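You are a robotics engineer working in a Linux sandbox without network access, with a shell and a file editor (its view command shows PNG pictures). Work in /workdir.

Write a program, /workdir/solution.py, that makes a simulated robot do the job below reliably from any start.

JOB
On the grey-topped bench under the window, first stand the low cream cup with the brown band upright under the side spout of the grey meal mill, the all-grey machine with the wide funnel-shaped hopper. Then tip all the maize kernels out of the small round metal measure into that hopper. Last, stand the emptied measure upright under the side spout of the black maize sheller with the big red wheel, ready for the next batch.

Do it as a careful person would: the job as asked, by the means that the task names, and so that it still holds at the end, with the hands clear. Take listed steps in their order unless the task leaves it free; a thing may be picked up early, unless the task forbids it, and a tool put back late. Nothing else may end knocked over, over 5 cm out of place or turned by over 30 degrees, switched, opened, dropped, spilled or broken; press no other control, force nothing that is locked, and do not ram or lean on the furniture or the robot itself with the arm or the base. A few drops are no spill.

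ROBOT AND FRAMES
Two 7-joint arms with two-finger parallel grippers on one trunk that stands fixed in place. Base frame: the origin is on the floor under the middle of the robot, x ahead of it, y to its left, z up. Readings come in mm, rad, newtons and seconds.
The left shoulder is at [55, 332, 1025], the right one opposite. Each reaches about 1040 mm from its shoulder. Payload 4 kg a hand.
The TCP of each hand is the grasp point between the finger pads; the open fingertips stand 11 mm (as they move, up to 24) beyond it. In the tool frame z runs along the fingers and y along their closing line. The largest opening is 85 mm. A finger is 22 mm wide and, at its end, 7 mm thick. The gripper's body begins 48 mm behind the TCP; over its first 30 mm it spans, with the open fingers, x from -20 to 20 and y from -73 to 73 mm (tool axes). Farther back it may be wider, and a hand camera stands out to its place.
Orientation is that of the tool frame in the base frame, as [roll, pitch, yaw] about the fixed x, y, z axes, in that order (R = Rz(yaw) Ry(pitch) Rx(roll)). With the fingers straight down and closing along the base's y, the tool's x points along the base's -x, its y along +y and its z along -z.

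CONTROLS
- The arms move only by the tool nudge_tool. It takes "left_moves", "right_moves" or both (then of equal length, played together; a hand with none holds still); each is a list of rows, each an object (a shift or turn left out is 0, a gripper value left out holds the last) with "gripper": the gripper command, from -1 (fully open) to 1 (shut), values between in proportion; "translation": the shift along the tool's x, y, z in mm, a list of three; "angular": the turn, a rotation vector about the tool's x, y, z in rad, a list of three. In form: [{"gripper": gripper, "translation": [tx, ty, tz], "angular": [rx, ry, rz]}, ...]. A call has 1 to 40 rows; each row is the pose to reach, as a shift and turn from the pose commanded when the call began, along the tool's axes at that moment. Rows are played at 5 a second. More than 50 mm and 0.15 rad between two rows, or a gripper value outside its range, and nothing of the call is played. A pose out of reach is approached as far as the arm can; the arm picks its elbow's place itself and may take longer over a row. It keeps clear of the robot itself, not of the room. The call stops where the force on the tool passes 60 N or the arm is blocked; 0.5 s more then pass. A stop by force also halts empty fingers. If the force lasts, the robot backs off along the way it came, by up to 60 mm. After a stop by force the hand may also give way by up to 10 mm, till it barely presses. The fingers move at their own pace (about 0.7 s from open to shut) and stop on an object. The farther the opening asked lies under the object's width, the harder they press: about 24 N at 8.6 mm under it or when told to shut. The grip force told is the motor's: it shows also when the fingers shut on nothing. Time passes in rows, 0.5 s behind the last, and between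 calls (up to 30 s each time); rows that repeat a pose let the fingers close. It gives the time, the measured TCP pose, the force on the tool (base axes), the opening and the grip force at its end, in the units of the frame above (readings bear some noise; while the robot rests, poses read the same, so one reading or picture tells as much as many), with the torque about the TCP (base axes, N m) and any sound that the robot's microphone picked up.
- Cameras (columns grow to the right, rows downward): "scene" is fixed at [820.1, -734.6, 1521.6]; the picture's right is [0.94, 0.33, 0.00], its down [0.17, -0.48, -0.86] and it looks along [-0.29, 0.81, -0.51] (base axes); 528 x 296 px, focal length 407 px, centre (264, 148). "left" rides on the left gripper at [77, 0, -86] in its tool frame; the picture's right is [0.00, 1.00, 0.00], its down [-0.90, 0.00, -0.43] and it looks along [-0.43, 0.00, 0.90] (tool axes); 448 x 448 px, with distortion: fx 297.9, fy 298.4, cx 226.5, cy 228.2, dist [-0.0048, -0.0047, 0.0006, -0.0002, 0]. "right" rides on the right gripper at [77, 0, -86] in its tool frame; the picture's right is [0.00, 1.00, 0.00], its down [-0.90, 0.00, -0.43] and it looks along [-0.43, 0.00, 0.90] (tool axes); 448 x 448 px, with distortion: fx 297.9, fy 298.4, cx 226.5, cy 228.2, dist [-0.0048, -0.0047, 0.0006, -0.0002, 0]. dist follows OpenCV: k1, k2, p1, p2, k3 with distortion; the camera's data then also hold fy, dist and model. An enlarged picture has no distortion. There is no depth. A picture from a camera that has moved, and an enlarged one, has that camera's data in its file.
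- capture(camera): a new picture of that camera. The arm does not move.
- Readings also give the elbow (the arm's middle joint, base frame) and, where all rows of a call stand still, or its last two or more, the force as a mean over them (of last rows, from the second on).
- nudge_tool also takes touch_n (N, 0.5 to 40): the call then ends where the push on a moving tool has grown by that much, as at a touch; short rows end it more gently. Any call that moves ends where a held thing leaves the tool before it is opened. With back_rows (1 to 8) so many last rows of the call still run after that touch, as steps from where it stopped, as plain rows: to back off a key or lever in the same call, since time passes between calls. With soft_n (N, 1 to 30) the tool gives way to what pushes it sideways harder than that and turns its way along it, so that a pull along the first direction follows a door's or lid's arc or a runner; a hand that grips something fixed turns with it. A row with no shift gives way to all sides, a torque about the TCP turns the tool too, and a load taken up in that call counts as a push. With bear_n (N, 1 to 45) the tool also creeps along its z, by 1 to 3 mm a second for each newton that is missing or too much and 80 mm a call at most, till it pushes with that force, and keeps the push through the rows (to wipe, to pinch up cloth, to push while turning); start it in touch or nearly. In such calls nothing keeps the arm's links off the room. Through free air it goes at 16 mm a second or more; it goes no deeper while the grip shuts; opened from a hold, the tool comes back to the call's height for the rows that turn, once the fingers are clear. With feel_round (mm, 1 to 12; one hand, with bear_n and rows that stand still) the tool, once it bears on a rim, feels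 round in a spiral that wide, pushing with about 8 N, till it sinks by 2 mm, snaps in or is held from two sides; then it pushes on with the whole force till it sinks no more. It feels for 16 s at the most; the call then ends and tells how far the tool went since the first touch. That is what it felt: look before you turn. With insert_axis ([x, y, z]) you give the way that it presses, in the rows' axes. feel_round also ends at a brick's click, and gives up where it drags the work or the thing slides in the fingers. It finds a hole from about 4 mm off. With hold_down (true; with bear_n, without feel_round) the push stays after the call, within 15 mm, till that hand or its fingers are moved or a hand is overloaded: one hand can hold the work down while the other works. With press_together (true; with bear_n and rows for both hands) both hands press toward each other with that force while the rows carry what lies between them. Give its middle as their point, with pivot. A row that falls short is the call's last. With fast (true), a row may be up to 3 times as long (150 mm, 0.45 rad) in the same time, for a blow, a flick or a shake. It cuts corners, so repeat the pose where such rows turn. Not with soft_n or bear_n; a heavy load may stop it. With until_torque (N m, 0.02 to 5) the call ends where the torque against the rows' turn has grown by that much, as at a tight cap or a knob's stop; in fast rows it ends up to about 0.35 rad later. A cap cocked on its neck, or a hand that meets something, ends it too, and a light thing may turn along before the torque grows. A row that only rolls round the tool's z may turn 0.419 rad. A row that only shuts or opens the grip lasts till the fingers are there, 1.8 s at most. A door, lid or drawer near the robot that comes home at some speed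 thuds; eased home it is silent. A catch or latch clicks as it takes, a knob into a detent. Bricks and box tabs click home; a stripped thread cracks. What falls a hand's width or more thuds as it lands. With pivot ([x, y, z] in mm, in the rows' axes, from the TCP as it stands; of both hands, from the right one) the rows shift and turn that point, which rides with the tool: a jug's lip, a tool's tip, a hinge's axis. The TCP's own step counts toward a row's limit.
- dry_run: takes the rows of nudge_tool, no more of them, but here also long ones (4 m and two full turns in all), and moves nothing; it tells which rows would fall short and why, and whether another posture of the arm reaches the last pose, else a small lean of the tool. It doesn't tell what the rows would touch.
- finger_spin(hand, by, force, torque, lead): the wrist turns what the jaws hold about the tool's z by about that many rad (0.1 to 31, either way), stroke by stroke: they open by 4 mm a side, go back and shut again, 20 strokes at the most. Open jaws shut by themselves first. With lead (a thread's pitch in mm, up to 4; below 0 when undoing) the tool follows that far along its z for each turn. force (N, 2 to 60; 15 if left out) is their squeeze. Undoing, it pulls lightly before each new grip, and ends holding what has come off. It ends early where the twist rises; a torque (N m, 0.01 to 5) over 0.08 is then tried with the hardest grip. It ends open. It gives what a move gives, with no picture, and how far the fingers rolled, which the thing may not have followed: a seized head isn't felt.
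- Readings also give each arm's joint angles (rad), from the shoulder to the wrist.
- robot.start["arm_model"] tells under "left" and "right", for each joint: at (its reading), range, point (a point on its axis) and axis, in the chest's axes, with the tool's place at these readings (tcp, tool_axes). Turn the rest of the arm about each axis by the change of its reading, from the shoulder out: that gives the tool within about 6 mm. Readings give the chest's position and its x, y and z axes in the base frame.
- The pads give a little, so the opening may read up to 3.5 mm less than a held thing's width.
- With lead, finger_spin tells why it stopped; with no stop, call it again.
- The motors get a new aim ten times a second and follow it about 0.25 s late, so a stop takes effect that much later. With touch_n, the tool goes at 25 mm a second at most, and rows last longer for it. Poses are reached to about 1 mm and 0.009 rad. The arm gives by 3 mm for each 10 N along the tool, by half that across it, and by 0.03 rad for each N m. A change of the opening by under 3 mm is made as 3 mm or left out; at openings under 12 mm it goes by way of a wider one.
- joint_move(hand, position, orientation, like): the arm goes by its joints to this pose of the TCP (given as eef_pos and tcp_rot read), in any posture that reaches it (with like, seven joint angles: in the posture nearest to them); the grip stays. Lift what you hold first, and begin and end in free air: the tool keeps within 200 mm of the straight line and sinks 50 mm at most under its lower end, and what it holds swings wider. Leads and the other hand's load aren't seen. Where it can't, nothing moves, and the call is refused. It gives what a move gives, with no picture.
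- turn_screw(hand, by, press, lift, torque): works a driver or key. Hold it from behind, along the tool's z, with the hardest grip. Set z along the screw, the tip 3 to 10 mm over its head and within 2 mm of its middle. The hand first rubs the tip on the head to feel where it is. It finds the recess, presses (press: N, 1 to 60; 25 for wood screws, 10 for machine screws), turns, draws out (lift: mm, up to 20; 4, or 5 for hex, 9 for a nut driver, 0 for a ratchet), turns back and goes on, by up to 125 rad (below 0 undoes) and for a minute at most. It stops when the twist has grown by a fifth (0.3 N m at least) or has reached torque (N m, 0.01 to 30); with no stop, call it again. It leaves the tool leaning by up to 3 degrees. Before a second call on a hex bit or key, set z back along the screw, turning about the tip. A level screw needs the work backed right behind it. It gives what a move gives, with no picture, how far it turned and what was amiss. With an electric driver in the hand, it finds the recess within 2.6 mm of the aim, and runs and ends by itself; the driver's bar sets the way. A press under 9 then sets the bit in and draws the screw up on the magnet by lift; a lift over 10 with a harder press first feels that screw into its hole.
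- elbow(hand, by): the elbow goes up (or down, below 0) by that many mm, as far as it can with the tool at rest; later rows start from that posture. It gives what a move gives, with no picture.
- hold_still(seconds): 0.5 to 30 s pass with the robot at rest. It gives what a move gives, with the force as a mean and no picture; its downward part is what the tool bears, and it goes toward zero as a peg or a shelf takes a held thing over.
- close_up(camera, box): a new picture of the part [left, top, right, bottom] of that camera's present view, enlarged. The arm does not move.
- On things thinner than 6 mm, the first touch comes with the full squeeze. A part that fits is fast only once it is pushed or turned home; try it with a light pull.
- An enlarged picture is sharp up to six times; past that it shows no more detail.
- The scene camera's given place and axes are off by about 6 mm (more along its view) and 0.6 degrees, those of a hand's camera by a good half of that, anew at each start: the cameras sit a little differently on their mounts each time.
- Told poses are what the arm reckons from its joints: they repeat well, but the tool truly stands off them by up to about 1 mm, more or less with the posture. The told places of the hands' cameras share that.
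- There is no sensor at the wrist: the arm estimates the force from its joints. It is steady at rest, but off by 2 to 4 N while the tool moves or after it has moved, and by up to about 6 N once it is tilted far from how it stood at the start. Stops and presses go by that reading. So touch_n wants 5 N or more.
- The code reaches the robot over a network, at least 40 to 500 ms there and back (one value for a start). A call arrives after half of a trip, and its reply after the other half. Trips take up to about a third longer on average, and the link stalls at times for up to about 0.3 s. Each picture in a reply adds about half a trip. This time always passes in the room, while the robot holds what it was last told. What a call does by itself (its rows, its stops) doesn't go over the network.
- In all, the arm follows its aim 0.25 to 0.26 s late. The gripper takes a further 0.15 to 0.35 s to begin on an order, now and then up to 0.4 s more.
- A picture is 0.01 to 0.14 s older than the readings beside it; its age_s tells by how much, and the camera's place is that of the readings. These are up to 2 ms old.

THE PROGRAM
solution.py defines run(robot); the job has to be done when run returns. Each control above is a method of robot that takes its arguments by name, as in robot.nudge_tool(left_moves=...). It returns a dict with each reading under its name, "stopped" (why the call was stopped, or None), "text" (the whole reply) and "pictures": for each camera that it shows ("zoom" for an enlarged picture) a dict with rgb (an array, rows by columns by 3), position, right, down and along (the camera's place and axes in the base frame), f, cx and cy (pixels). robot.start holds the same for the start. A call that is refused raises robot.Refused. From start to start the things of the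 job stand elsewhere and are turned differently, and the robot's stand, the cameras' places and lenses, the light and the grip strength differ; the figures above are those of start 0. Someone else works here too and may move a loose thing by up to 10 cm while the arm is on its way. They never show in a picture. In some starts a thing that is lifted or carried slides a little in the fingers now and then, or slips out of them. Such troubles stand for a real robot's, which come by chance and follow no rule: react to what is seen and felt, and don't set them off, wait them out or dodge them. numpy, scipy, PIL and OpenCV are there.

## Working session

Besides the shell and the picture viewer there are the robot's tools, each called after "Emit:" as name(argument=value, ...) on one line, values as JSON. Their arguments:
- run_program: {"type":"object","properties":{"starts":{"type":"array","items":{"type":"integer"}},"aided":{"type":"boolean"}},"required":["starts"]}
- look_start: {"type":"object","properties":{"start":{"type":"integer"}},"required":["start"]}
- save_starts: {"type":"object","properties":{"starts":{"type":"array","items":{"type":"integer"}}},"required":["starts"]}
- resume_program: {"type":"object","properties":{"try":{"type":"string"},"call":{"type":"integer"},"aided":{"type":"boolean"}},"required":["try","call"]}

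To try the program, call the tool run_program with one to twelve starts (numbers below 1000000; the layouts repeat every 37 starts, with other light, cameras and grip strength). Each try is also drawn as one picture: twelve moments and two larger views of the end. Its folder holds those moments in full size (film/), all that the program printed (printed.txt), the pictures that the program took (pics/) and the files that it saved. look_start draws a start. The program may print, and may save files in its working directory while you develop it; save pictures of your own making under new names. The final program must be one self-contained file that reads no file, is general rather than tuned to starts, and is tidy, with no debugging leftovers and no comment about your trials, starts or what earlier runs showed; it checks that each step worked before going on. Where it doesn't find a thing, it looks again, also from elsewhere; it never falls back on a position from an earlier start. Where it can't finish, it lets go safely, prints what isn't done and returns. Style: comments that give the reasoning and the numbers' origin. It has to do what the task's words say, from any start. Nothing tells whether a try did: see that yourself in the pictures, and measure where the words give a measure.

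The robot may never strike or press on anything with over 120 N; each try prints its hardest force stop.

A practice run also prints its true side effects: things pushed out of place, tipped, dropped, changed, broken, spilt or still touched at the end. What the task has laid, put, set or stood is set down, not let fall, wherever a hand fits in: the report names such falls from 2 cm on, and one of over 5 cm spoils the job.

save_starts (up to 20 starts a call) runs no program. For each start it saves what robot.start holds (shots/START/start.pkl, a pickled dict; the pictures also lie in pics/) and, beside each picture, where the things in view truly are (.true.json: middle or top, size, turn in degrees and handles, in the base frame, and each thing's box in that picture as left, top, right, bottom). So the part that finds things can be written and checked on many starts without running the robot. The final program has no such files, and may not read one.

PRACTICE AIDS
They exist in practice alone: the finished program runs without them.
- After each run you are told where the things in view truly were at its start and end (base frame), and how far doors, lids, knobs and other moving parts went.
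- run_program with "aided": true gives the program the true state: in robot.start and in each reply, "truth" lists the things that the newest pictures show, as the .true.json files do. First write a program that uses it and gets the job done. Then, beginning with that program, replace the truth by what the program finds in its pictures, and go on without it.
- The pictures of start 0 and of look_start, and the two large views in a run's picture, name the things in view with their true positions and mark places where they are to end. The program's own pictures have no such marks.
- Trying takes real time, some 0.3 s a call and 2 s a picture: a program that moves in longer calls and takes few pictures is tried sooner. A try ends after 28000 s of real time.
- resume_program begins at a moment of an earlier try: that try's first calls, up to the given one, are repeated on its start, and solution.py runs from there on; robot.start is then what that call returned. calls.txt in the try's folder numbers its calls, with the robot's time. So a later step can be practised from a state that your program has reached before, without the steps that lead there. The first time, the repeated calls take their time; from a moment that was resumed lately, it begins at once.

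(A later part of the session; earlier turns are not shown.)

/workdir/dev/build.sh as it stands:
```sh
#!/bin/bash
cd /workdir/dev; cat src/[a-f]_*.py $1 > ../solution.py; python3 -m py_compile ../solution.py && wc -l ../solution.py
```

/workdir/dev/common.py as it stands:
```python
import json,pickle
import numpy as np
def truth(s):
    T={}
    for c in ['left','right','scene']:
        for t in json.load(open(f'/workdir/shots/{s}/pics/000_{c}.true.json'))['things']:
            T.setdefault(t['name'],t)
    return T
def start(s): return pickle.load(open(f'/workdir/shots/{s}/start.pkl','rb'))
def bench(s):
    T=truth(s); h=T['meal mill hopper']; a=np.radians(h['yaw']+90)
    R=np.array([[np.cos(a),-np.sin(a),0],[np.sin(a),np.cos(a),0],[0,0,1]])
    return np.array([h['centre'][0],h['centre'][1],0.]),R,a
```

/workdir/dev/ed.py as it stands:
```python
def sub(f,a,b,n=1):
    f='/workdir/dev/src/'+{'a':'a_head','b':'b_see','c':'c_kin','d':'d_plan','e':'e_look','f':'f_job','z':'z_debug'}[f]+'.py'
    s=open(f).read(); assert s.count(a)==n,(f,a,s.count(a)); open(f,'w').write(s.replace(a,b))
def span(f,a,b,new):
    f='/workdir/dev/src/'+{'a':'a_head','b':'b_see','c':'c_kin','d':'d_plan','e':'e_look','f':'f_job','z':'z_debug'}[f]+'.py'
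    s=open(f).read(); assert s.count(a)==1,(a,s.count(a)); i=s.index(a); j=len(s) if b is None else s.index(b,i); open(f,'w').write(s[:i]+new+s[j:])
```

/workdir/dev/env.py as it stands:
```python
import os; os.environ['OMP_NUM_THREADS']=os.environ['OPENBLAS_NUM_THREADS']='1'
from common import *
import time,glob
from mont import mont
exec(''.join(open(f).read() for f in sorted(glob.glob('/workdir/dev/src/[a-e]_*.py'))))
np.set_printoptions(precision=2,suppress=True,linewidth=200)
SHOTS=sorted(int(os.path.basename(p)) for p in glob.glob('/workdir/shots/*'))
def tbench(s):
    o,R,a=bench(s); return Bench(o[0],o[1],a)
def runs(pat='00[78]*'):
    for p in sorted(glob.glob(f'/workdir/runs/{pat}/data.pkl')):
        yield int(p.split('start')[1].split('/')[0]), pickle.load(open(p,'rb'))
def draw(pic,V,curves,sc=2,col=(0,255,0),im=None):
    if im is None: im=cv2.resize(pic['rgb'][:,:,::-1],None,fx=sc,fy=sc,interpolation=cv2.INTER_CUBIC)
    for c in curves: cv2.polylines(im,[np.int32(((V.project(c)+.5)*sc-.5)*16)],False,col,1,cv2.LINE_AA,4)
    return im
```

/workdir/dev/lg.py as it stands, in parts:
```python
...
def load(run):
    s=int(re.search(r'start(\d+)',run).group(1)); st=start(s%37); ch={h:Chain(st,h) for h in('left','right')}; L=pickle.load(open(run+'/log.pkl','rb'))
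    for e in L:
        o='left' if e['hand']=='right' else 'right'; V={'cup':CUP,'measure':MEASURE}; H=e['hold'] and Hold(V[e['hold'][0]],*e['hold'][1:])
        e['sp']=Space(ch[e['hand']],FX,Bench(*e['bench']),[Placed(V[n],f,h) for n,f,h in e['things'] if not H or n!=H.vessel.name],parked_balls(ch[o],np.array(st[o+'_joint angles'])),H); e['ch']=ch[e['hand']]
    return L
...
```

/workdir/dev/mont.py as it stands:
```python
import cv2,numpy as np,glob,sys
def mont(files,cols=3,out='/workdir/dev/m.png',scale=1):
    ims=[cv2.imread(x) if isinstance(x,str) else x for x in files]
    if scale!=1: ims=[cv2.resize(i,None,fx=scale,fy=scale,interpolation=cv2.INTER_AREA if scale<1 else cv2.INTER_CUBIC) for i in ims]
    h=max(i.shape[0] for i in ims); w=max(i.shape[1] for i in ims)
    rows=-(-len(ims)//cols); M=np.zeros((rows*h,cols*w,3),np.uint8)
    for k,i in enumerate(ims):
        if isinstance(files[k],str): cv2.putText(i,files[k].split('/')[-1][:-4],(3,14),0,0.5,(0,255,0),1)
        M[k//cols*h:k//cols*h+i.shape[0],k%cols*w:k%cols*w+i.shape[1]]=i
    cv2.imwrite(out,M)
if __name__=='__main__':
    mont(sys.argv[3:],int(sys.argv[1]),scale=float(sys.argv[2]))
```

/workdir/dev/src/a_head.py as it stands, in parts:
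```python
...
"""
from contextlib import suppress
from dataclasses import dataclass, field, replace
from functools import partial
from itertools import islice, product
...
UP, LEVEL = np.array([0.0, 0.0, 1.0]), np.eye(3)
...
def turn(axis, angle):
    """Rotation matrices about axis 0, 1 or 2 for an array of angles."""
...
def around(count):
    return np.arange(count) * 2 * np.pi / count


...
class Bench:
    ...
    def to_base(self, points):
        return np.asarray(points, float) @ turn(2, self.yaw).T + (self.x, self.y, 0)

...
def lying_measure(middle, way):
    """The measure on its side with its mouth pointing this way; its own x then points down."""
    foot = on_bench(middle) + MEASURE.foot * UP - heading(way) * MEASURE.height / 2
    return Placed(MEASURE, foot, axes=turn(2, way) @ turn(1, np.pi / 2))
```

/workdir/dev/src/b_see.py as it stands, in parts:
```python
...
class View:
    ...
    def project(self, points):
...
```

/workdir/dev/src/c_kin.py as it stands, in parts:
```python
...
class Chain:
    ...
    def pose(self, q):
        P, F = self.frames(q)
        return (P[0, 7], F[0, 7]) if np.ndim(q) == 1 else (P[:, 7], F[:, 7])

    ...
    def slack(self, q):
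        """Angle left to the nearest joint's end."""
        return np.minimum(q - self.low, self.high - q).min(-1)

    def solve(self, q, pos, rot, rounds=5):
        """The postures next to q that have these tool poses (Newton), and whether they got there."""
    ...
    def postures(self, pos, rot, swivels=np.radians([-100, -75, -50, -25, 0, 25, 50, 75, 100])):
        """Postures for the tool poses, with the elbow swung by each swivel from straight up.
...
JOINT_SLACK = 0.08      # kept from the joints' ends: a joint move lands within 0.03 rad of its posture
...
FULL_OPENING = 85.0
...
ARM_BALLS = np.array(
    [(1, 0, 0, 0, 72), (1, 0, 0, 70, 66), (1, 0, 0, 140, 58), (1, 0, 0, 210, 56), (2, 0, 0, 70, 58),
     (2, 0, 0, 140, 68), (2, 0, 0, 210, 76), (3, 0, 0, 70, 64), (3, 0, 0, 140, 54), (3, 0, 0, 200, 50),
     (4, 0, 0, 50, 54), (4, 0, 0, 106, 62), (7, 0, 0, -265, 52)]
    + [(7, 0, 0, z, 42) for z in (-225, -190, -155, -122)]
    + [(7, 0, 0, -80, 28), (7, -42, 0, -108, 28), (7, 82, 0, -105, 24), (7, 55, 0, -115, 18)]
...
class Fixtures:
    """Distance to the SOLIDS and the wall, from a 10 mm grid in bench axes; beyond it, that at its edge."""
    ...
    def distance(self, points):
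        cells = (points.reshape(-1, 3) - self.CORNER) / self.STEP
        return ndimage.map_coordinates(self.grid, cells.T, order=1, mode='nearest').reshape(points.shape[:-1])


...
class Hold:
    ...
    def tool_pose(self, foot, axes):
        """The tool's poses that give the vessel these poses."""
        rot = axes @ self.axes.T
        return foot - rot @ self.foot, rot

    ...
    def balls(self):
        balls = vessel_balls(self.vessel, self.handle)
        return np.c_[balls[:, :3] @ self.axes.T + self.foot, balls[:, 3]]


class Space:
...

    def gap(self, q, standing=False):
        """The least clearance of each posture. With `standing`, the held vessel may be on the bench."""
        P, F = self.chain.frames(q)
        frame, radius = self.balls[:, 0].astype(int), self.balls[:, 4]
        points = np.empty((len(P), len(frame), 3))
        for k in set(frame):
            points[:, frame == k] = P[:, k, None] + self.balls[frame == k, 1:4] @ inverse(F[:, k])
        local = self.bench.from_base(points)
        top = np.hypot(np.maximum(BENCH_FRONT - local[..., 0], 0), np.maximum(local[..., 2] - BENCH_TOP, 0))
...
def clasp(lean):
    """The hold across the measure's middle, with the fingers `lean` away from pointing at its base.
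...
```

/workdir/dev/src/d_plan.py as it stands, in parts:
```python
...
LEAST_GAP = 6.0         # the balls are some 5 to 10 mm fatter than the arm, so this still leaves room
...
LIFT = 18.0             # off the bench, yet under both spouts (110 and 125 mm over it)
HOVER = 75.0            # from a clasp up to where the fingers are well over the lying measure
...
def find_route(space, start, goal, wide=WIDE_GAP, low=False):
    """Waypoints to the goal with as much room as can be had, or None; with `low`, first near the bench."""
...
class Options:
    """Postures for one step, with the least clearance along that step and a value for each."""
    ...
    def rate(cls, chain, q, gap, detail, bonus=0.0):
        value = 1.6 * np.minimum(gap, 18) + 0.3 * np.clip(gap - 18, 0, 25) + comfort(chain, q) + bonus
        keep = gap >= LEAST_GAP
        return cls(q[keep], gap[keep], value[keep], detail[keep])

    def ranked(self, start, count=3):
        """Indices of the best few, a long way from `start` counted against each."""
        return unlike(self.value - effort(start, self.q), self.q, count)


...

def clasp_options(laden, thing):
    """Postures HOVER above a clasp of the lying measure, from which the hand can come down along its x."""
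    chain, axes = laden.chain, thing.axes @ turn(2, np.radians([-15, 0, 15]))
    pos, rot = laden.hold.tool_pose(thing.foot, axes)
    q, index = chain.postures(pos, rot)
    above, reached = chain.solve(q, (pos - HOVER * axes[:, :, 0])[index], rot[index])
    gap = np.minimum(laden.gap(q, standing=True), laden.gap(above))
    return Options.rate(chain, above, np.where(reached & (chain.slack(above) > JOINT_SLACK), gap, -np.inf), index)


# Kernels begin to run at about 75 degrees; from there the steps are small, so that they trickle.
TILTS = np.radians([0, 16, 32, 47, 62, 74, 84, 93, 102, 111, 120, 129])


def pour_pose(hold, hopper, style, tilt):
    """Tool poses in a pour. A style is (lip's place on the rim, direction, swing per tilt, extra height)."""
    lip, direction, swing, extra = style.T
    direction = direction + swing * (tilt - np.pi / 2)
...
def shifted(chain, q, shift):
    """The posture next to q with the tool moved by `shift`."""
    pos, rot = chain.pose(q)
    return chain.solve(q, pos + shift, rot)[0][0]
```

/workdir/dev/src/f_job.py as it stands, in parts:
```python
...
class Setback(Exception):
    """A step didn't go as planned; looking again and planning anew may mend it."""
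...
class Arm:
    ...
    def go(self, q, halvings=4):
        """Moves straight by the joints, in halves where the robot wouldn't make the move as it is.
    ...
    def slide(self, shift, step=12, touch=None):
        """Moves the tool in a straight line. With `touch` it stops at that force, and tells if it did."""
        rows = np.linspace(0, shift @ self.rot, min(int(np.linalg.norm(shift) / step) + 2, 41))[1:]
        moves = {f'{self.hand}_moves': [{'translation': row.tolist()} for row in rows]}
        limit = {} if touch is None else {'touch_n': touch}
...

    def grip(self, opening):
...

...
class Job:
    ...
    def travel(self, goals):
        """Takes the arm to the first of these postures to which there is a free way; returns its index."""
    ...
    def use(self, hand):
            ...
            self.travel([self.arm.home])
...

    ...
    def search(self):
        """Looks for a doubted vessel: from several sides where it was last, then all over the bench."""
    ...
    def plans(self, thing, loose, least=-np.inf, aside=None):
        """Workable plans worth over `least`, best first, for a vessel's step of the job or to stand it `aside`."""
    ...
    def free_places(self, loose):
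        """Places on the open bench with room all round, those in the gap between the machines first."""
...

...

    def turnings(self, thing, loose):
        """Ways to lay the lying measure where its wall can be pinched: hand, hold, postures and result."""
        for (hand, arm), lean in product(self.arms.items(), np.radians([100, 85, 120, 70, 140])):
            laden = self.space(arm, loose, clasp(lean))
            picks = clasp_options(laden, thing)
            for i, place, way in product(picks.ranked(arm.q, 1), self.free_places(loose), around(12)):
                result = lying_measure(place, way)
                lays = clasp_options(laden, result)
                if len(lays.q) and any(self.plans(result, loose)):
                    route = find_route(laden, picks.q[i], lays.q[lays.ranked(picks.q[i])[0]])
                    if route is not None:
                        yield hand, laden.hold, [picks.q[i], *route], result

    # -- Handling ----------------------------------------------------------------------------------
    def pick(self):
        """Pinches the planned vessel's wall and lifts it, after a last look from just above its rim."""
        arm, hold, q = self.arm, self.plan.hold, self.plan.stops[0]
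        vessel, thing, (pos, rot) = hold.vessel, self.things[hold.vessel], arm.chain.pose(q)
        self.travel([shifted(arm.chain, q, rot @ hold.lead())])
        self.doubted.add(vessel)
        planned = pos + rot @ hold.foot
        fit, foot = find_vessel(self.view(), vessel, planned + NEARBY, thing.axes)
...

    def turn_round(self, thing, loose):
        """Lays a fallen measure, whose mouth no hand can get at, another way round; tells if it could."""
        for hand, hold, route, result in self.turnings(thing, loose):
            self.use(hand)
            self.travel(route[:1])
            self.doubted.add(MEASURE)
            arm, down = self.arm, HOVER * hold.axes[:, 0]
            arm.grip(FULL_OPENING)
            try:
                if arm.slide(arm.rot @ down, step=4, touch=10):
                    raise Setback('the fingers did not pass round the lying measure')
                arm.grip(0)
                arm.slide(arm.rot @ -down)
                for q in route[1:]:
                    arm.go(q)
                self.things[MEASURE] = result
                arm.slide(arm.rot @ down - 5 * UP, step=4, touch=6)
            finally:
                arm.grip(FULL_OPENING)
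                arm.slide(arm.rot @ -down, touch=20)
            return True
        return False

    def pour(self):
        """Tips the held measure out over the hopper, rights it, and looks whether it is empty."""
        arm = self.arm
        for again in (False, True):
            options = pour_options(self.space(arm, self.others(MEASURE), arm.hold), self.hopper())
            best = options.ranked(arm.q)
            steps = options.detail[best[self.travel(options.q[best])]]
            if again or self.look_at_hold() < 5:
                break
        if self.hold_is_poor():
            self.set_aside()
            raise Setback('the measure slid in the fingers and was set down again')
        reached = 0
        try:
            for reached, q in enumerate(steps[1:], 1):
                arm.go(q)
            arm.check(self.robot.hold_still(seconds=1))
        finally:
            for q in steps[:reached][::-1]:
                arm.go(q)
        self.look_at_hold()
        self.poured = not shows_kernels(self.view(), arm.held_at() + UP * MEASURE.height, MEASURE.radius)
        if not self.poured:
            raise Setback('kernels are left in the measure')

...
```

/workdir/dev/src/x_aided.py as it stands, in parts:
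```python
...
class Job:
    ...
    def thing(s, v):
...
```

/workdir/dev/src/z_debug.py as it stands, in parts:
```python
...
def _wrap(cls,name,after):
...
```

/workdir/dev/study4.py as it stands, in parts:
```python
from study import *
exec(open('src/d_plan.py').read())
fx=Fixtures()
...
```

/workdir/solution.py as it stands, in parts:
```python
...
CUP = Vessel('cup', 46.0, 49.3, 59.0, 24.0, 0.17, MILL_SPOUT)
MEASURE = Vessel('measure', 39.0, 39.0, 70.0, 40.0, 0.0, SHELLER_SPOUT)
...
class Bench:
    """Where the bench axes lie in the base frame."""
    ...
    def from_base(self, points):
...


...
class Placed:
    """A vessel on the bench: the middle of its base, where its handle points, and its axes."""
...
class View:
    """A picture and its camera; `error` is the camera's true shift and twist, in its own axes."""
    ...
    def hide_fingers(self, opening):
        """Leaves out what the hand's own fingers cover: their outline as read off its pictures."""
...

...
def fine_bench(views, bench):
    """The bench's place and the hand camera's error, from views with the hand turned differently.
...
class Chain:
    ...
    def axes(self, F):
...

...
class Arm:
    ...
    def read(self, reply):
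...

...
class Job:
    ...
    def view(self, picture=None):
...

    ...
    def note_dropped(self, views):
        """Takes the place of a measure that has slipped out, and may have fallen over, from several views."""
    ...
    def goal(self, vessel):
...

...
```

View /workdir/runs/028_start424/film.png

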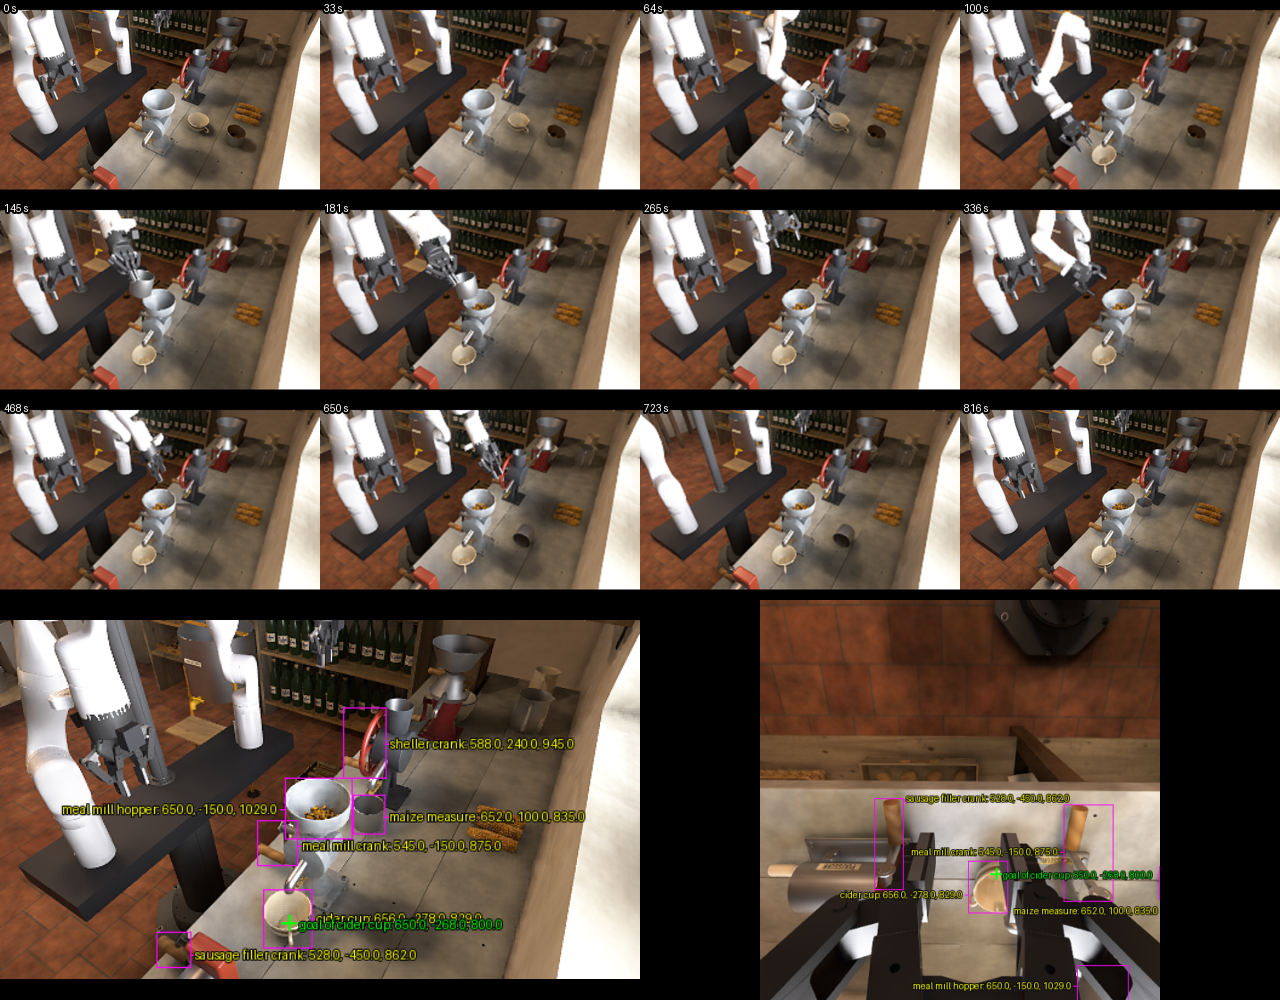

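```bash
cd /workdir/dev; cat > q28.py <<'E'
import os; os.environ['OMP_NUM_THREADS']=os.environ['OPENBLAS_NUM_THREADS']='1'
from common import *
import cv2,glob,sys,time
exec(open('/workdir/solution.py').read())
def pic(run,n):
    f=glob.glob(f'{run}/pics/{n:03d}_*.png')[0]; j=json.load(open(f[:-4]+'.json'))
    return {**{k:np.array(v) if isinstance(v,list) else v for k,v in j.items()},'rgb':cv2.imread(f)[:,:,::-1].copy()}
class R:
    def __init__(s,n): s.start=start(n%37)
def job_for(n):
    j=Job(R(n)); o,_,a=bench(n%37); j.bench=Bench(o[0],o[1],a); j.things[CUP]=Placed(CUP,j.goal(CUP),a-0.9); j.poured=True; j.doubted=set(); return j
if __name__=='__main__':
    run='../runs/028_start424'; j=job_for(424)
    V=[View(pic(run,n)) for n in (12,21)]
    for v in V: v.hide_fingers(85)
    j.bench,j.arm.camera_error,fit=fine_bench(V,j.bench); j.arm.opening=85
    N=[130,136,144,150,157,163,167,175,184,189,196,205,209,216,227,231,237,244,249,258,264,268,274,281,287,294,303]
    for k in range(0,len(N),3):
        j.doubted={MEASURE}; j.note_dropped([j.view(pic(run,n)) for n in N[k:k+3]]); t=j.things.get(MEASURE)
        print(N[k:k+3],MEASURE in j.doubted,j.bench.from_base(t.foot+t.axes[:,2]*35).round(),t.upright,round(np.degrees(np.arctan2(*t.axes[1::-1,2]))))
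E
python3 q28.py; python3 mont.py 3 1 ../runs/028_start424/pics/{130,136,144,287,294,303}_left.png
```

```text
[130, 136, 144] False [ 16. 214. 840.] False 24
[150, 157, 163] False [ 17. 214. 840.] False 23
[167, 175, 184] False [ 17. 214. 840.] False 23
[189, 196, 205] False [ 17. 214. 840.] False 24
[209, 216, 227] False [ 17. 214. 840.] False 23
[231, 237, 244] False [ 17. 215. 840.] False 23
[249, 258, 264] False [ 17. 214. 840.] False 23
[268, 274, 281] False [ 16. 214. 840.] False 25
[287, 294, 303] False [ 16. 214. 840.] False 24
```

View /workdir/dev/m.png

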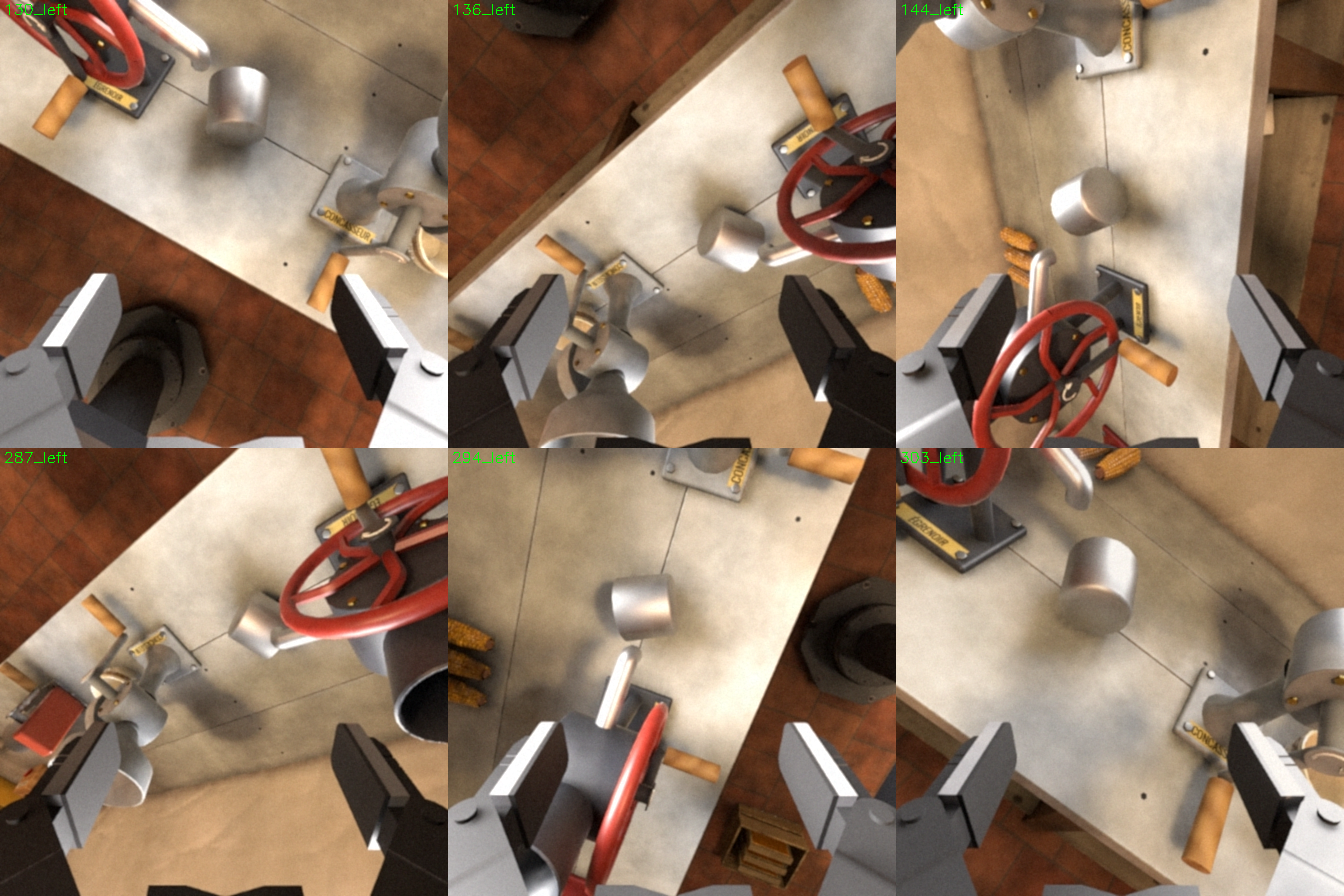

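```bash
cd /workdir/dev; cat > q29.py <<'E'
from q28 import *
from multiprocessing import Pool
def one(a):
    n,u,v,w=a; j=job_for(n); t0=time.time()
    t=j.things[MEASURE]=lying_measure(j.bench.to_base((u,v,800)),np.radians(w)+j.bench.yaw); o=[j.things[CUP]]
    for len_ in (0,LEAST_GAP):
        j.leniency=len_
        if next(j.plans(t,o),None): return a,'pinch',len_,round(time.time()-t0)
        if next(j.turnings(t,o),None): return a,'turn',len_,round(time.time()-t0)
    return a,'NONE',len_,round(time.time()-t0)
if __name__=='__main__':
    rng=np.random.default_rng(1); fx=Fixtures(); C=[(17,17,214,23)]
    while len(C)<40:
        u,v,w=int(rng.uniform(-100,130)),int(rng.uniform(90,290)),int(rng.uniform(-180,180))
        if fx.distance(np.array([[u,v,812.],[u,v,840]])).min()>50: C.append((int(rng.integers(37)),u,v,w))
    out=[]
    for r in Pool(2).imap(one,C): out.append(r)
    import collections; print(collections.Counter((r[1],r[2]) for r in out),'max s',max(r[3] for r in out)); print([r[0] for r in out if r[1]=='NONE']); print(out[0])
E
time python3 q29.py
```

```text
Counter({('pinch', 0): 17, ('NONE', 6.0): 9, ('turn', 0): 9, ('turn', 6.0): 3, ('pinch', 6.0): 2}) max s 17
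[(17, 17, 214, 23), (10, -63, 283, 5), (4, 43, 245, 40), (17, 65, 257, -78), (24, 111, 255, 138), (23, -12, 235, 55), (3, 0, 263, 47), (5, -27, 152, 27), (13, 37, 273, 68)]
((17, 17, 214, 23), 'NONE', 6.0, 0)
real	1m33.051s
user	2m53.708s
sys	0m0.198s
```

```bash
cd /workdir/dev; python3 - <<'E'
from ed import *
def between(f,a,b,new):
    p=f'src/{f}'; s=open(p).read(); i=s.index(a); j=s.index(b,i); open(p,'w').write(s[:i]+new+s[j:])
between('d_plan.py',"def clasp_options(laden, thing):","# Kernels begin",'''def clasp_options(laden, thing):
    """Postures for clasping the lying measure, from straight above or aslant.

    Each is checked with the open hand drawn back by HOVER along the measure's x, and with the measure lifted.
    """
    chain, axes = laden.chain, thing.axes @ turn(2, np.radians([-36, -24, -12, 0, 12, 24, 36]))
    pos, rot = laden.hold.tool_pose(thing.foot, axes)
    q, index = chain.postures(pos, rot)
    pos, rot, back, gap = pos[index], rot[index], -HOVER * axes[index, :, 0], laden.gap(q, standing=True)
    for space, shift in ((laden.unladen(), back / 2), (laden.unladen(), back), (laden, LIFT * UP)):
        moved, reached = chain.solve(q, pos + shift, rot)
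        there = space.gap(moved, standing=True)
        gap = np.where(reached & (chain.slack(moved) > JOINT_SLACK), np.minimum(gap, there), -np.inf)
    return Options.rate(chain, q, gap, index, -8 * np.linalg.norm(back[:, :2], axis=1) / HOVER)


''')
sub('c','''    def gap(self, q, standing=False):''','''    def unladen(self):
        """The same with the fingers as far apart, but nothing between them."""
        bare = copy(self)
        bare.balls = self.balls[:len(ARM_BALLS)]
        return bare

    def gap(self, q, standing=False):''')
sub('a',"from contextlib import suppress\n","from contextlib import suppress\nfrom copy import copy\n")
between('f_job.py',"    def turnings(self, thing, loose):","    # -- Handling",'''    def turnings(self, thing, loose):
        """Ways to lay the lying measure where its wall can be pinched: hand, hold, posture, route and result."""
        for (hand, arm), lean in product(self.arms.items(), np.radians([100, 85, 120, 70, 140])):
            laden = self.space(arm, loose, clasp(lean))
            picks = clasp_options(laden, thing)
            for i, place, way in product(picks.ranked(arm.q, 1), self.free_places(loose), around(12)):
                result = lying_measure(place, way)
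                lays = clasp_options(laden, result)
                if len(lays.q) and any(self.plans(result, loose)):
                    ends = picks.q[i], lays.q[lays.ranked(picks.q[i])[0]]
                    route = find_route(laden, *(shifted(arm.chain, q, LIFT * UP) for q in ends))
                    if route is None:
                        break
                    yield hand, laden.hold, picks.q[i], route, result

''')
between('f_job.py',"    def turn_round(self, thing, loose):","    def pour(self):",'''    def turn_round(self, thing, loose):
        """Lays a fallen measure, whose mouth no hand can get at, another way round; tells if it could."""
        for hand, hold, q, route, result in self.turnings(thing, loose):
            self.use(hand)
            arm, inward = self.arm, HOVER * hold.axes[:, 0]
            pos, rot = arm.chain.pose(q)
            self.travel([shifted(arm.chain, q, rot @ -inward)])
            self.doubted.add(MEASURE)
            arm.grip(FULL_OPENING)
            try:
                if arm.slide(pos - arm.pos, step=4, touch=10):
                    raise Setback('the fingers did not pass round the lying measure')
                arm.grip(0)
                arm.slide(LIFT * UP)
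                if arm.opening < 1.5 * MEASURE.radius:
                    raise Setback('the fingers missed the lying measure')
                for stop in route:
                    arm.go(stop)
                self.things[MEASURE] = result
                arm.slide(-(LIFT + 8) * UP, step=4, touch=6)
            finally:
                arm.grip(FULL_OPENING)
                arm.slide(arm.rot @ -inward, touch=20)
            return True
        return False

''')
E
./build.sh; time python3 q29.py
```

```text
1719 ../solution.py
Counter({('pinch', 0): 17, ('turn', 0): 14, ('turn', 6.0): 5, ('NONE', 6.0): 3, ('pinch', 6.0): 1}) max s 23
[(4, 43, 245, 40), (24, 111, 255, 138), (13, 37, 273, 68)]
((17, 17, 214, 23), 'turn', 0, 3)
real	1m48.407s
user	3m17.767s
sys	0m0.146s
```

```bash
cd /workdir/dev; cat > q30.py <<'E'
from q28 import *
for n,u,v,w in [(4, 43, 245, 40), (24, 111, 255, 138), (13, 37, 273, 68),(17,17,214,23)]:
    j=job_for(n); t=j.things[MEASURE]=lying_measure(j.bench.to_base((u,v,800)),np.radians(w)+j.bench.yaw); o=[j.things[CUP]]; j.leniency=6
    print(n,[(h[0],l,len(x.q),round(x.gap.max())) for h,arm in j.arms.items() for l in (40,55,70,85,92,100,110,120,130,140,150,160) if len((x:=clasp_options(j.space(arm,o,clasp(np.radians(l))),t)).q)])
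E
python3 q30.py
```

```text
4 [('l', 150, 61, 10), ('l', 160, 56, 12), ('r', 150, 42, 10), ('r', 160, 32, 12)]
24 []
13 []
17 [('l', 140, 47, 15), ('l', 150, 47, 16), ('l', 160, 88, 16), ('r', 140, 56, 15), ('r', 150, 54, 16), ('r', 160, 76, 16)]
```

```bash
cd /workdir/dev; python3 - <<'E'
from ed import *
from common import *
sub('f',"np.radians([100, 85, 120, 70, 140])","np.radians([100, 85, 120, 70, 140, 155])")
st=start(17)
open('src/y_res.py','w').write(f'''

def _ini(s,a,r,t):
    s.dropped=s.poured=True; s.arms['left'].home=np.array({list(map(float,st['left_joint angles']))})
_wrap(Job,'__init__',_ini)
_wrap(Job,'survey',lambda s,a,r,t:s.things.setdefault(MEASURE,Placed(MEASURE,s.bench.to_base((0,200,800)))))
''')
E
cat src/z_debug.py src/y_res.py > /tmp/hook.py; ./build.sh /tmp/hook.py; sed -n 100,106p ../runs/028_start424/calls.txt
```

```text
1773 ../solution.py
100 194.6 s nudge_tool
101 196.5 s nudge_tool
102 199.0 s joint_move
103 201.0 s nudge_tool
104 201.4 s capture
105 204.0 s nudge_tool
106 207.2 s joint_move
```

Emit:
resume_program(try="028_start424", call=103)

```text
start 424: the program ran to its end; ended at 540 s after 149 calls; force stops 0; side effects: none; picture: runs/029_start424/film.png
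truly, at the start (base frame, mm): cider cup middle [772.0, 29.0, 829.0], turned -25.0 degrees; meal mill cup spot top [650.0, -268.0, 800.0], turned -90.0 degrees; maize measure middle [940.0, 42.0, 835.0], turned 142.0 degrees; meal mill hopper middle [650.0, -150.0, 1029.0], turned -90.0 degrees; sheller cup spot top [650.0, 100.0, 800.0], turned -90.0 degrees; sheller crank middle [588.0, 240.0, 945.0], turned to -0.0 degrees (shut 0.0, open 360.0); sausage filler crank middle [528.0, -450.0, 862.0], turned to 0.0 degrees (shut 0.0, open 360.0); meal mill crank middle [545.0, -150.0, 875.0], turned to 0.0 degrees (shut 0.0, open 360.0)
truly, at the end (base frame, mm): cider cup middle [656.0, -278.0, 829.0], turned -51.0 degrees; meal mill cup spot top [650.0, -268.0, 800.0], turned -90.0 degrees; maize measure middle [654.0, 99.0, 835.0], turned -140.0 degrees; meal mill hopper middle [650.0, -150.0, 1029.0], turned -90.0 degrees; sheller cup spot top [650.0, 100.0, 800.0], turned -90.0 degrees; sheller crank middle [588.0, 240.0, 945.0], turned to -0.0 degrees (shut 0.0, open 360.0); sausage filler crank middle [528.0, -450.0, 862.0], turned to 0.0 degrees (shut 0.0, open 360.0); meal mill crank middle [545.0, -150.0, 875.0], turned to 0.0 degrees (shut 0.0, open 360.0)
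truly, parts that move: sheller crank turns from 0 (shut) to 360 (open) degrees: -0 at the start, -0 to -0 on the way, -0 at the end; sausage filler crank turns from 0 (shut) to 360 (open) degrees: 0 at the start, 0 to 0 on the way, 0 at the end; meal mill crank turns from 0 (shut) to 360 (open) degrees: 0 at the start, 0 to 0 on the way, 0 at the end; separator milk cock turns from 0 (shut) to 30 (open) degrees: -0 at the start, -0 to -0 on the way, -0 at the end
The job is done.
```

```bash
cd /workdir/dev; cat ../runs/029_start424/dbg.txt; ./build.sh; cat > ends.py <<'E'
"""last film frame of each run, cropped round the mill and sheller"""
from env import *
import sys,re
ims=[]
for run in sys.argv[1:]:
    s=int(re.search(r'start(\d+)',run).group(1)); im=cv2.imread(sorted(glob.glob(run+'/film/*.png'))[-1])
    V=View(json.loads(open(run+'/pics/000_scene.json').read(),object_hook=lambda d:{k:np.array(v) if isinstance(v,list) else v for k,v in d.items()})|{'rgb':np.zeros((296,528,3))})
    px=V.project(tbench(s%37).to_base([(u,v,z) for u in(-180,300) for v in(-220,400) for z in(800,1080)]))*im.shape[1]/528
    (x0,y0),(x1,y1)=np.maximum(px.min(0),0).astype(int),px.max(0).astype(int); c=im[y0:y1,x0:x1]; k=min(440/c.shape[1],380/c.shape[0])
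    c=cv2.resize(c,None,fx=k,fy=k,interpolation=cv2.INTER_CUBIC); cv2.putText(c,str(s),(4,18),0,.6,(0,255,0),2); ims.append(c)
mont(ims,4)
E
python3 ends.py ../runs/028_*
```

```text
 232 survey left c[-3,-117]?
 249 search c[-4,-119]-47 m[0,200]?
 284 search c[-4,-119]-47 m[-16,198]L24
 332 turned left c[-4,-119]-47 m[75,142]L-29?
 332 SETBACK replan
 365 search c[-4,-119]-47 m[75,141]L-30
 365 choose measure right lean 70 to [0, 250] val 27 1s
 424 survey right c[-4,-121]-47 m[76,139]L-30
 456   hold [-2 -3  7] bite 14
 468     w 8.0 > 6.4 z 203
 468   hold [ 2 -2 13] bite 16
 468 SETBACK replan
 494 placed c[-4,-121]-47 m[1,248]
 513 search c[-4,-119]-50 m[1,248]?
 522 search c[-4,-119]-50 m[2,246]
1719 ../solution.py
```

View /workdir/dev/m.png

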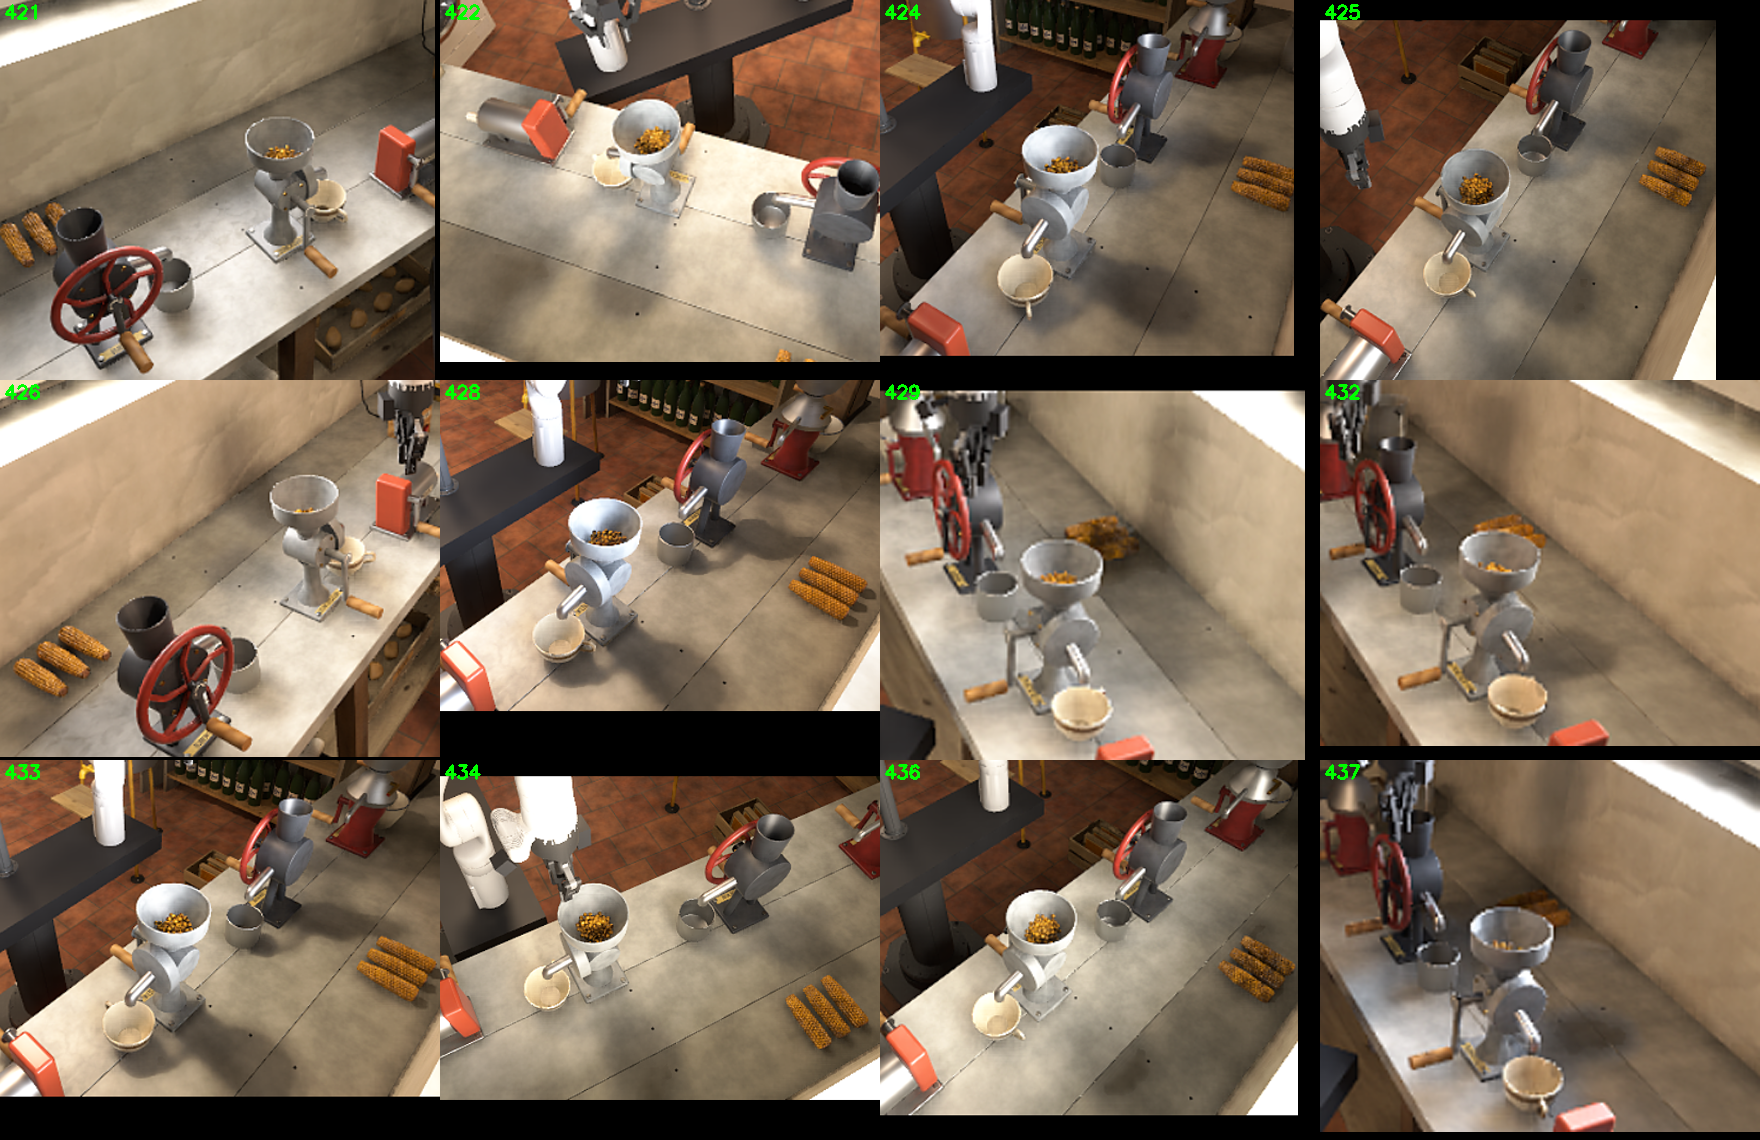

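```bash
cd /workdir/dev; ./build.sh; awk 'length>120{print FNR": "length}' ../solution.py; grep -c -E "_wrap|pickle|open\(" ../solution.py; python3 sim.py 4 14; rm -rf src_bak5; cp -r src src_bak5; md5sum ../solution.py
```

```text
1719 ../solution.py
0
4  cpu12 T175 z[33, 367] 
14  cpu10 T175 z[18, 367] 
0d605ea2db70b7b13991085a0756139b  ../solution.py
```

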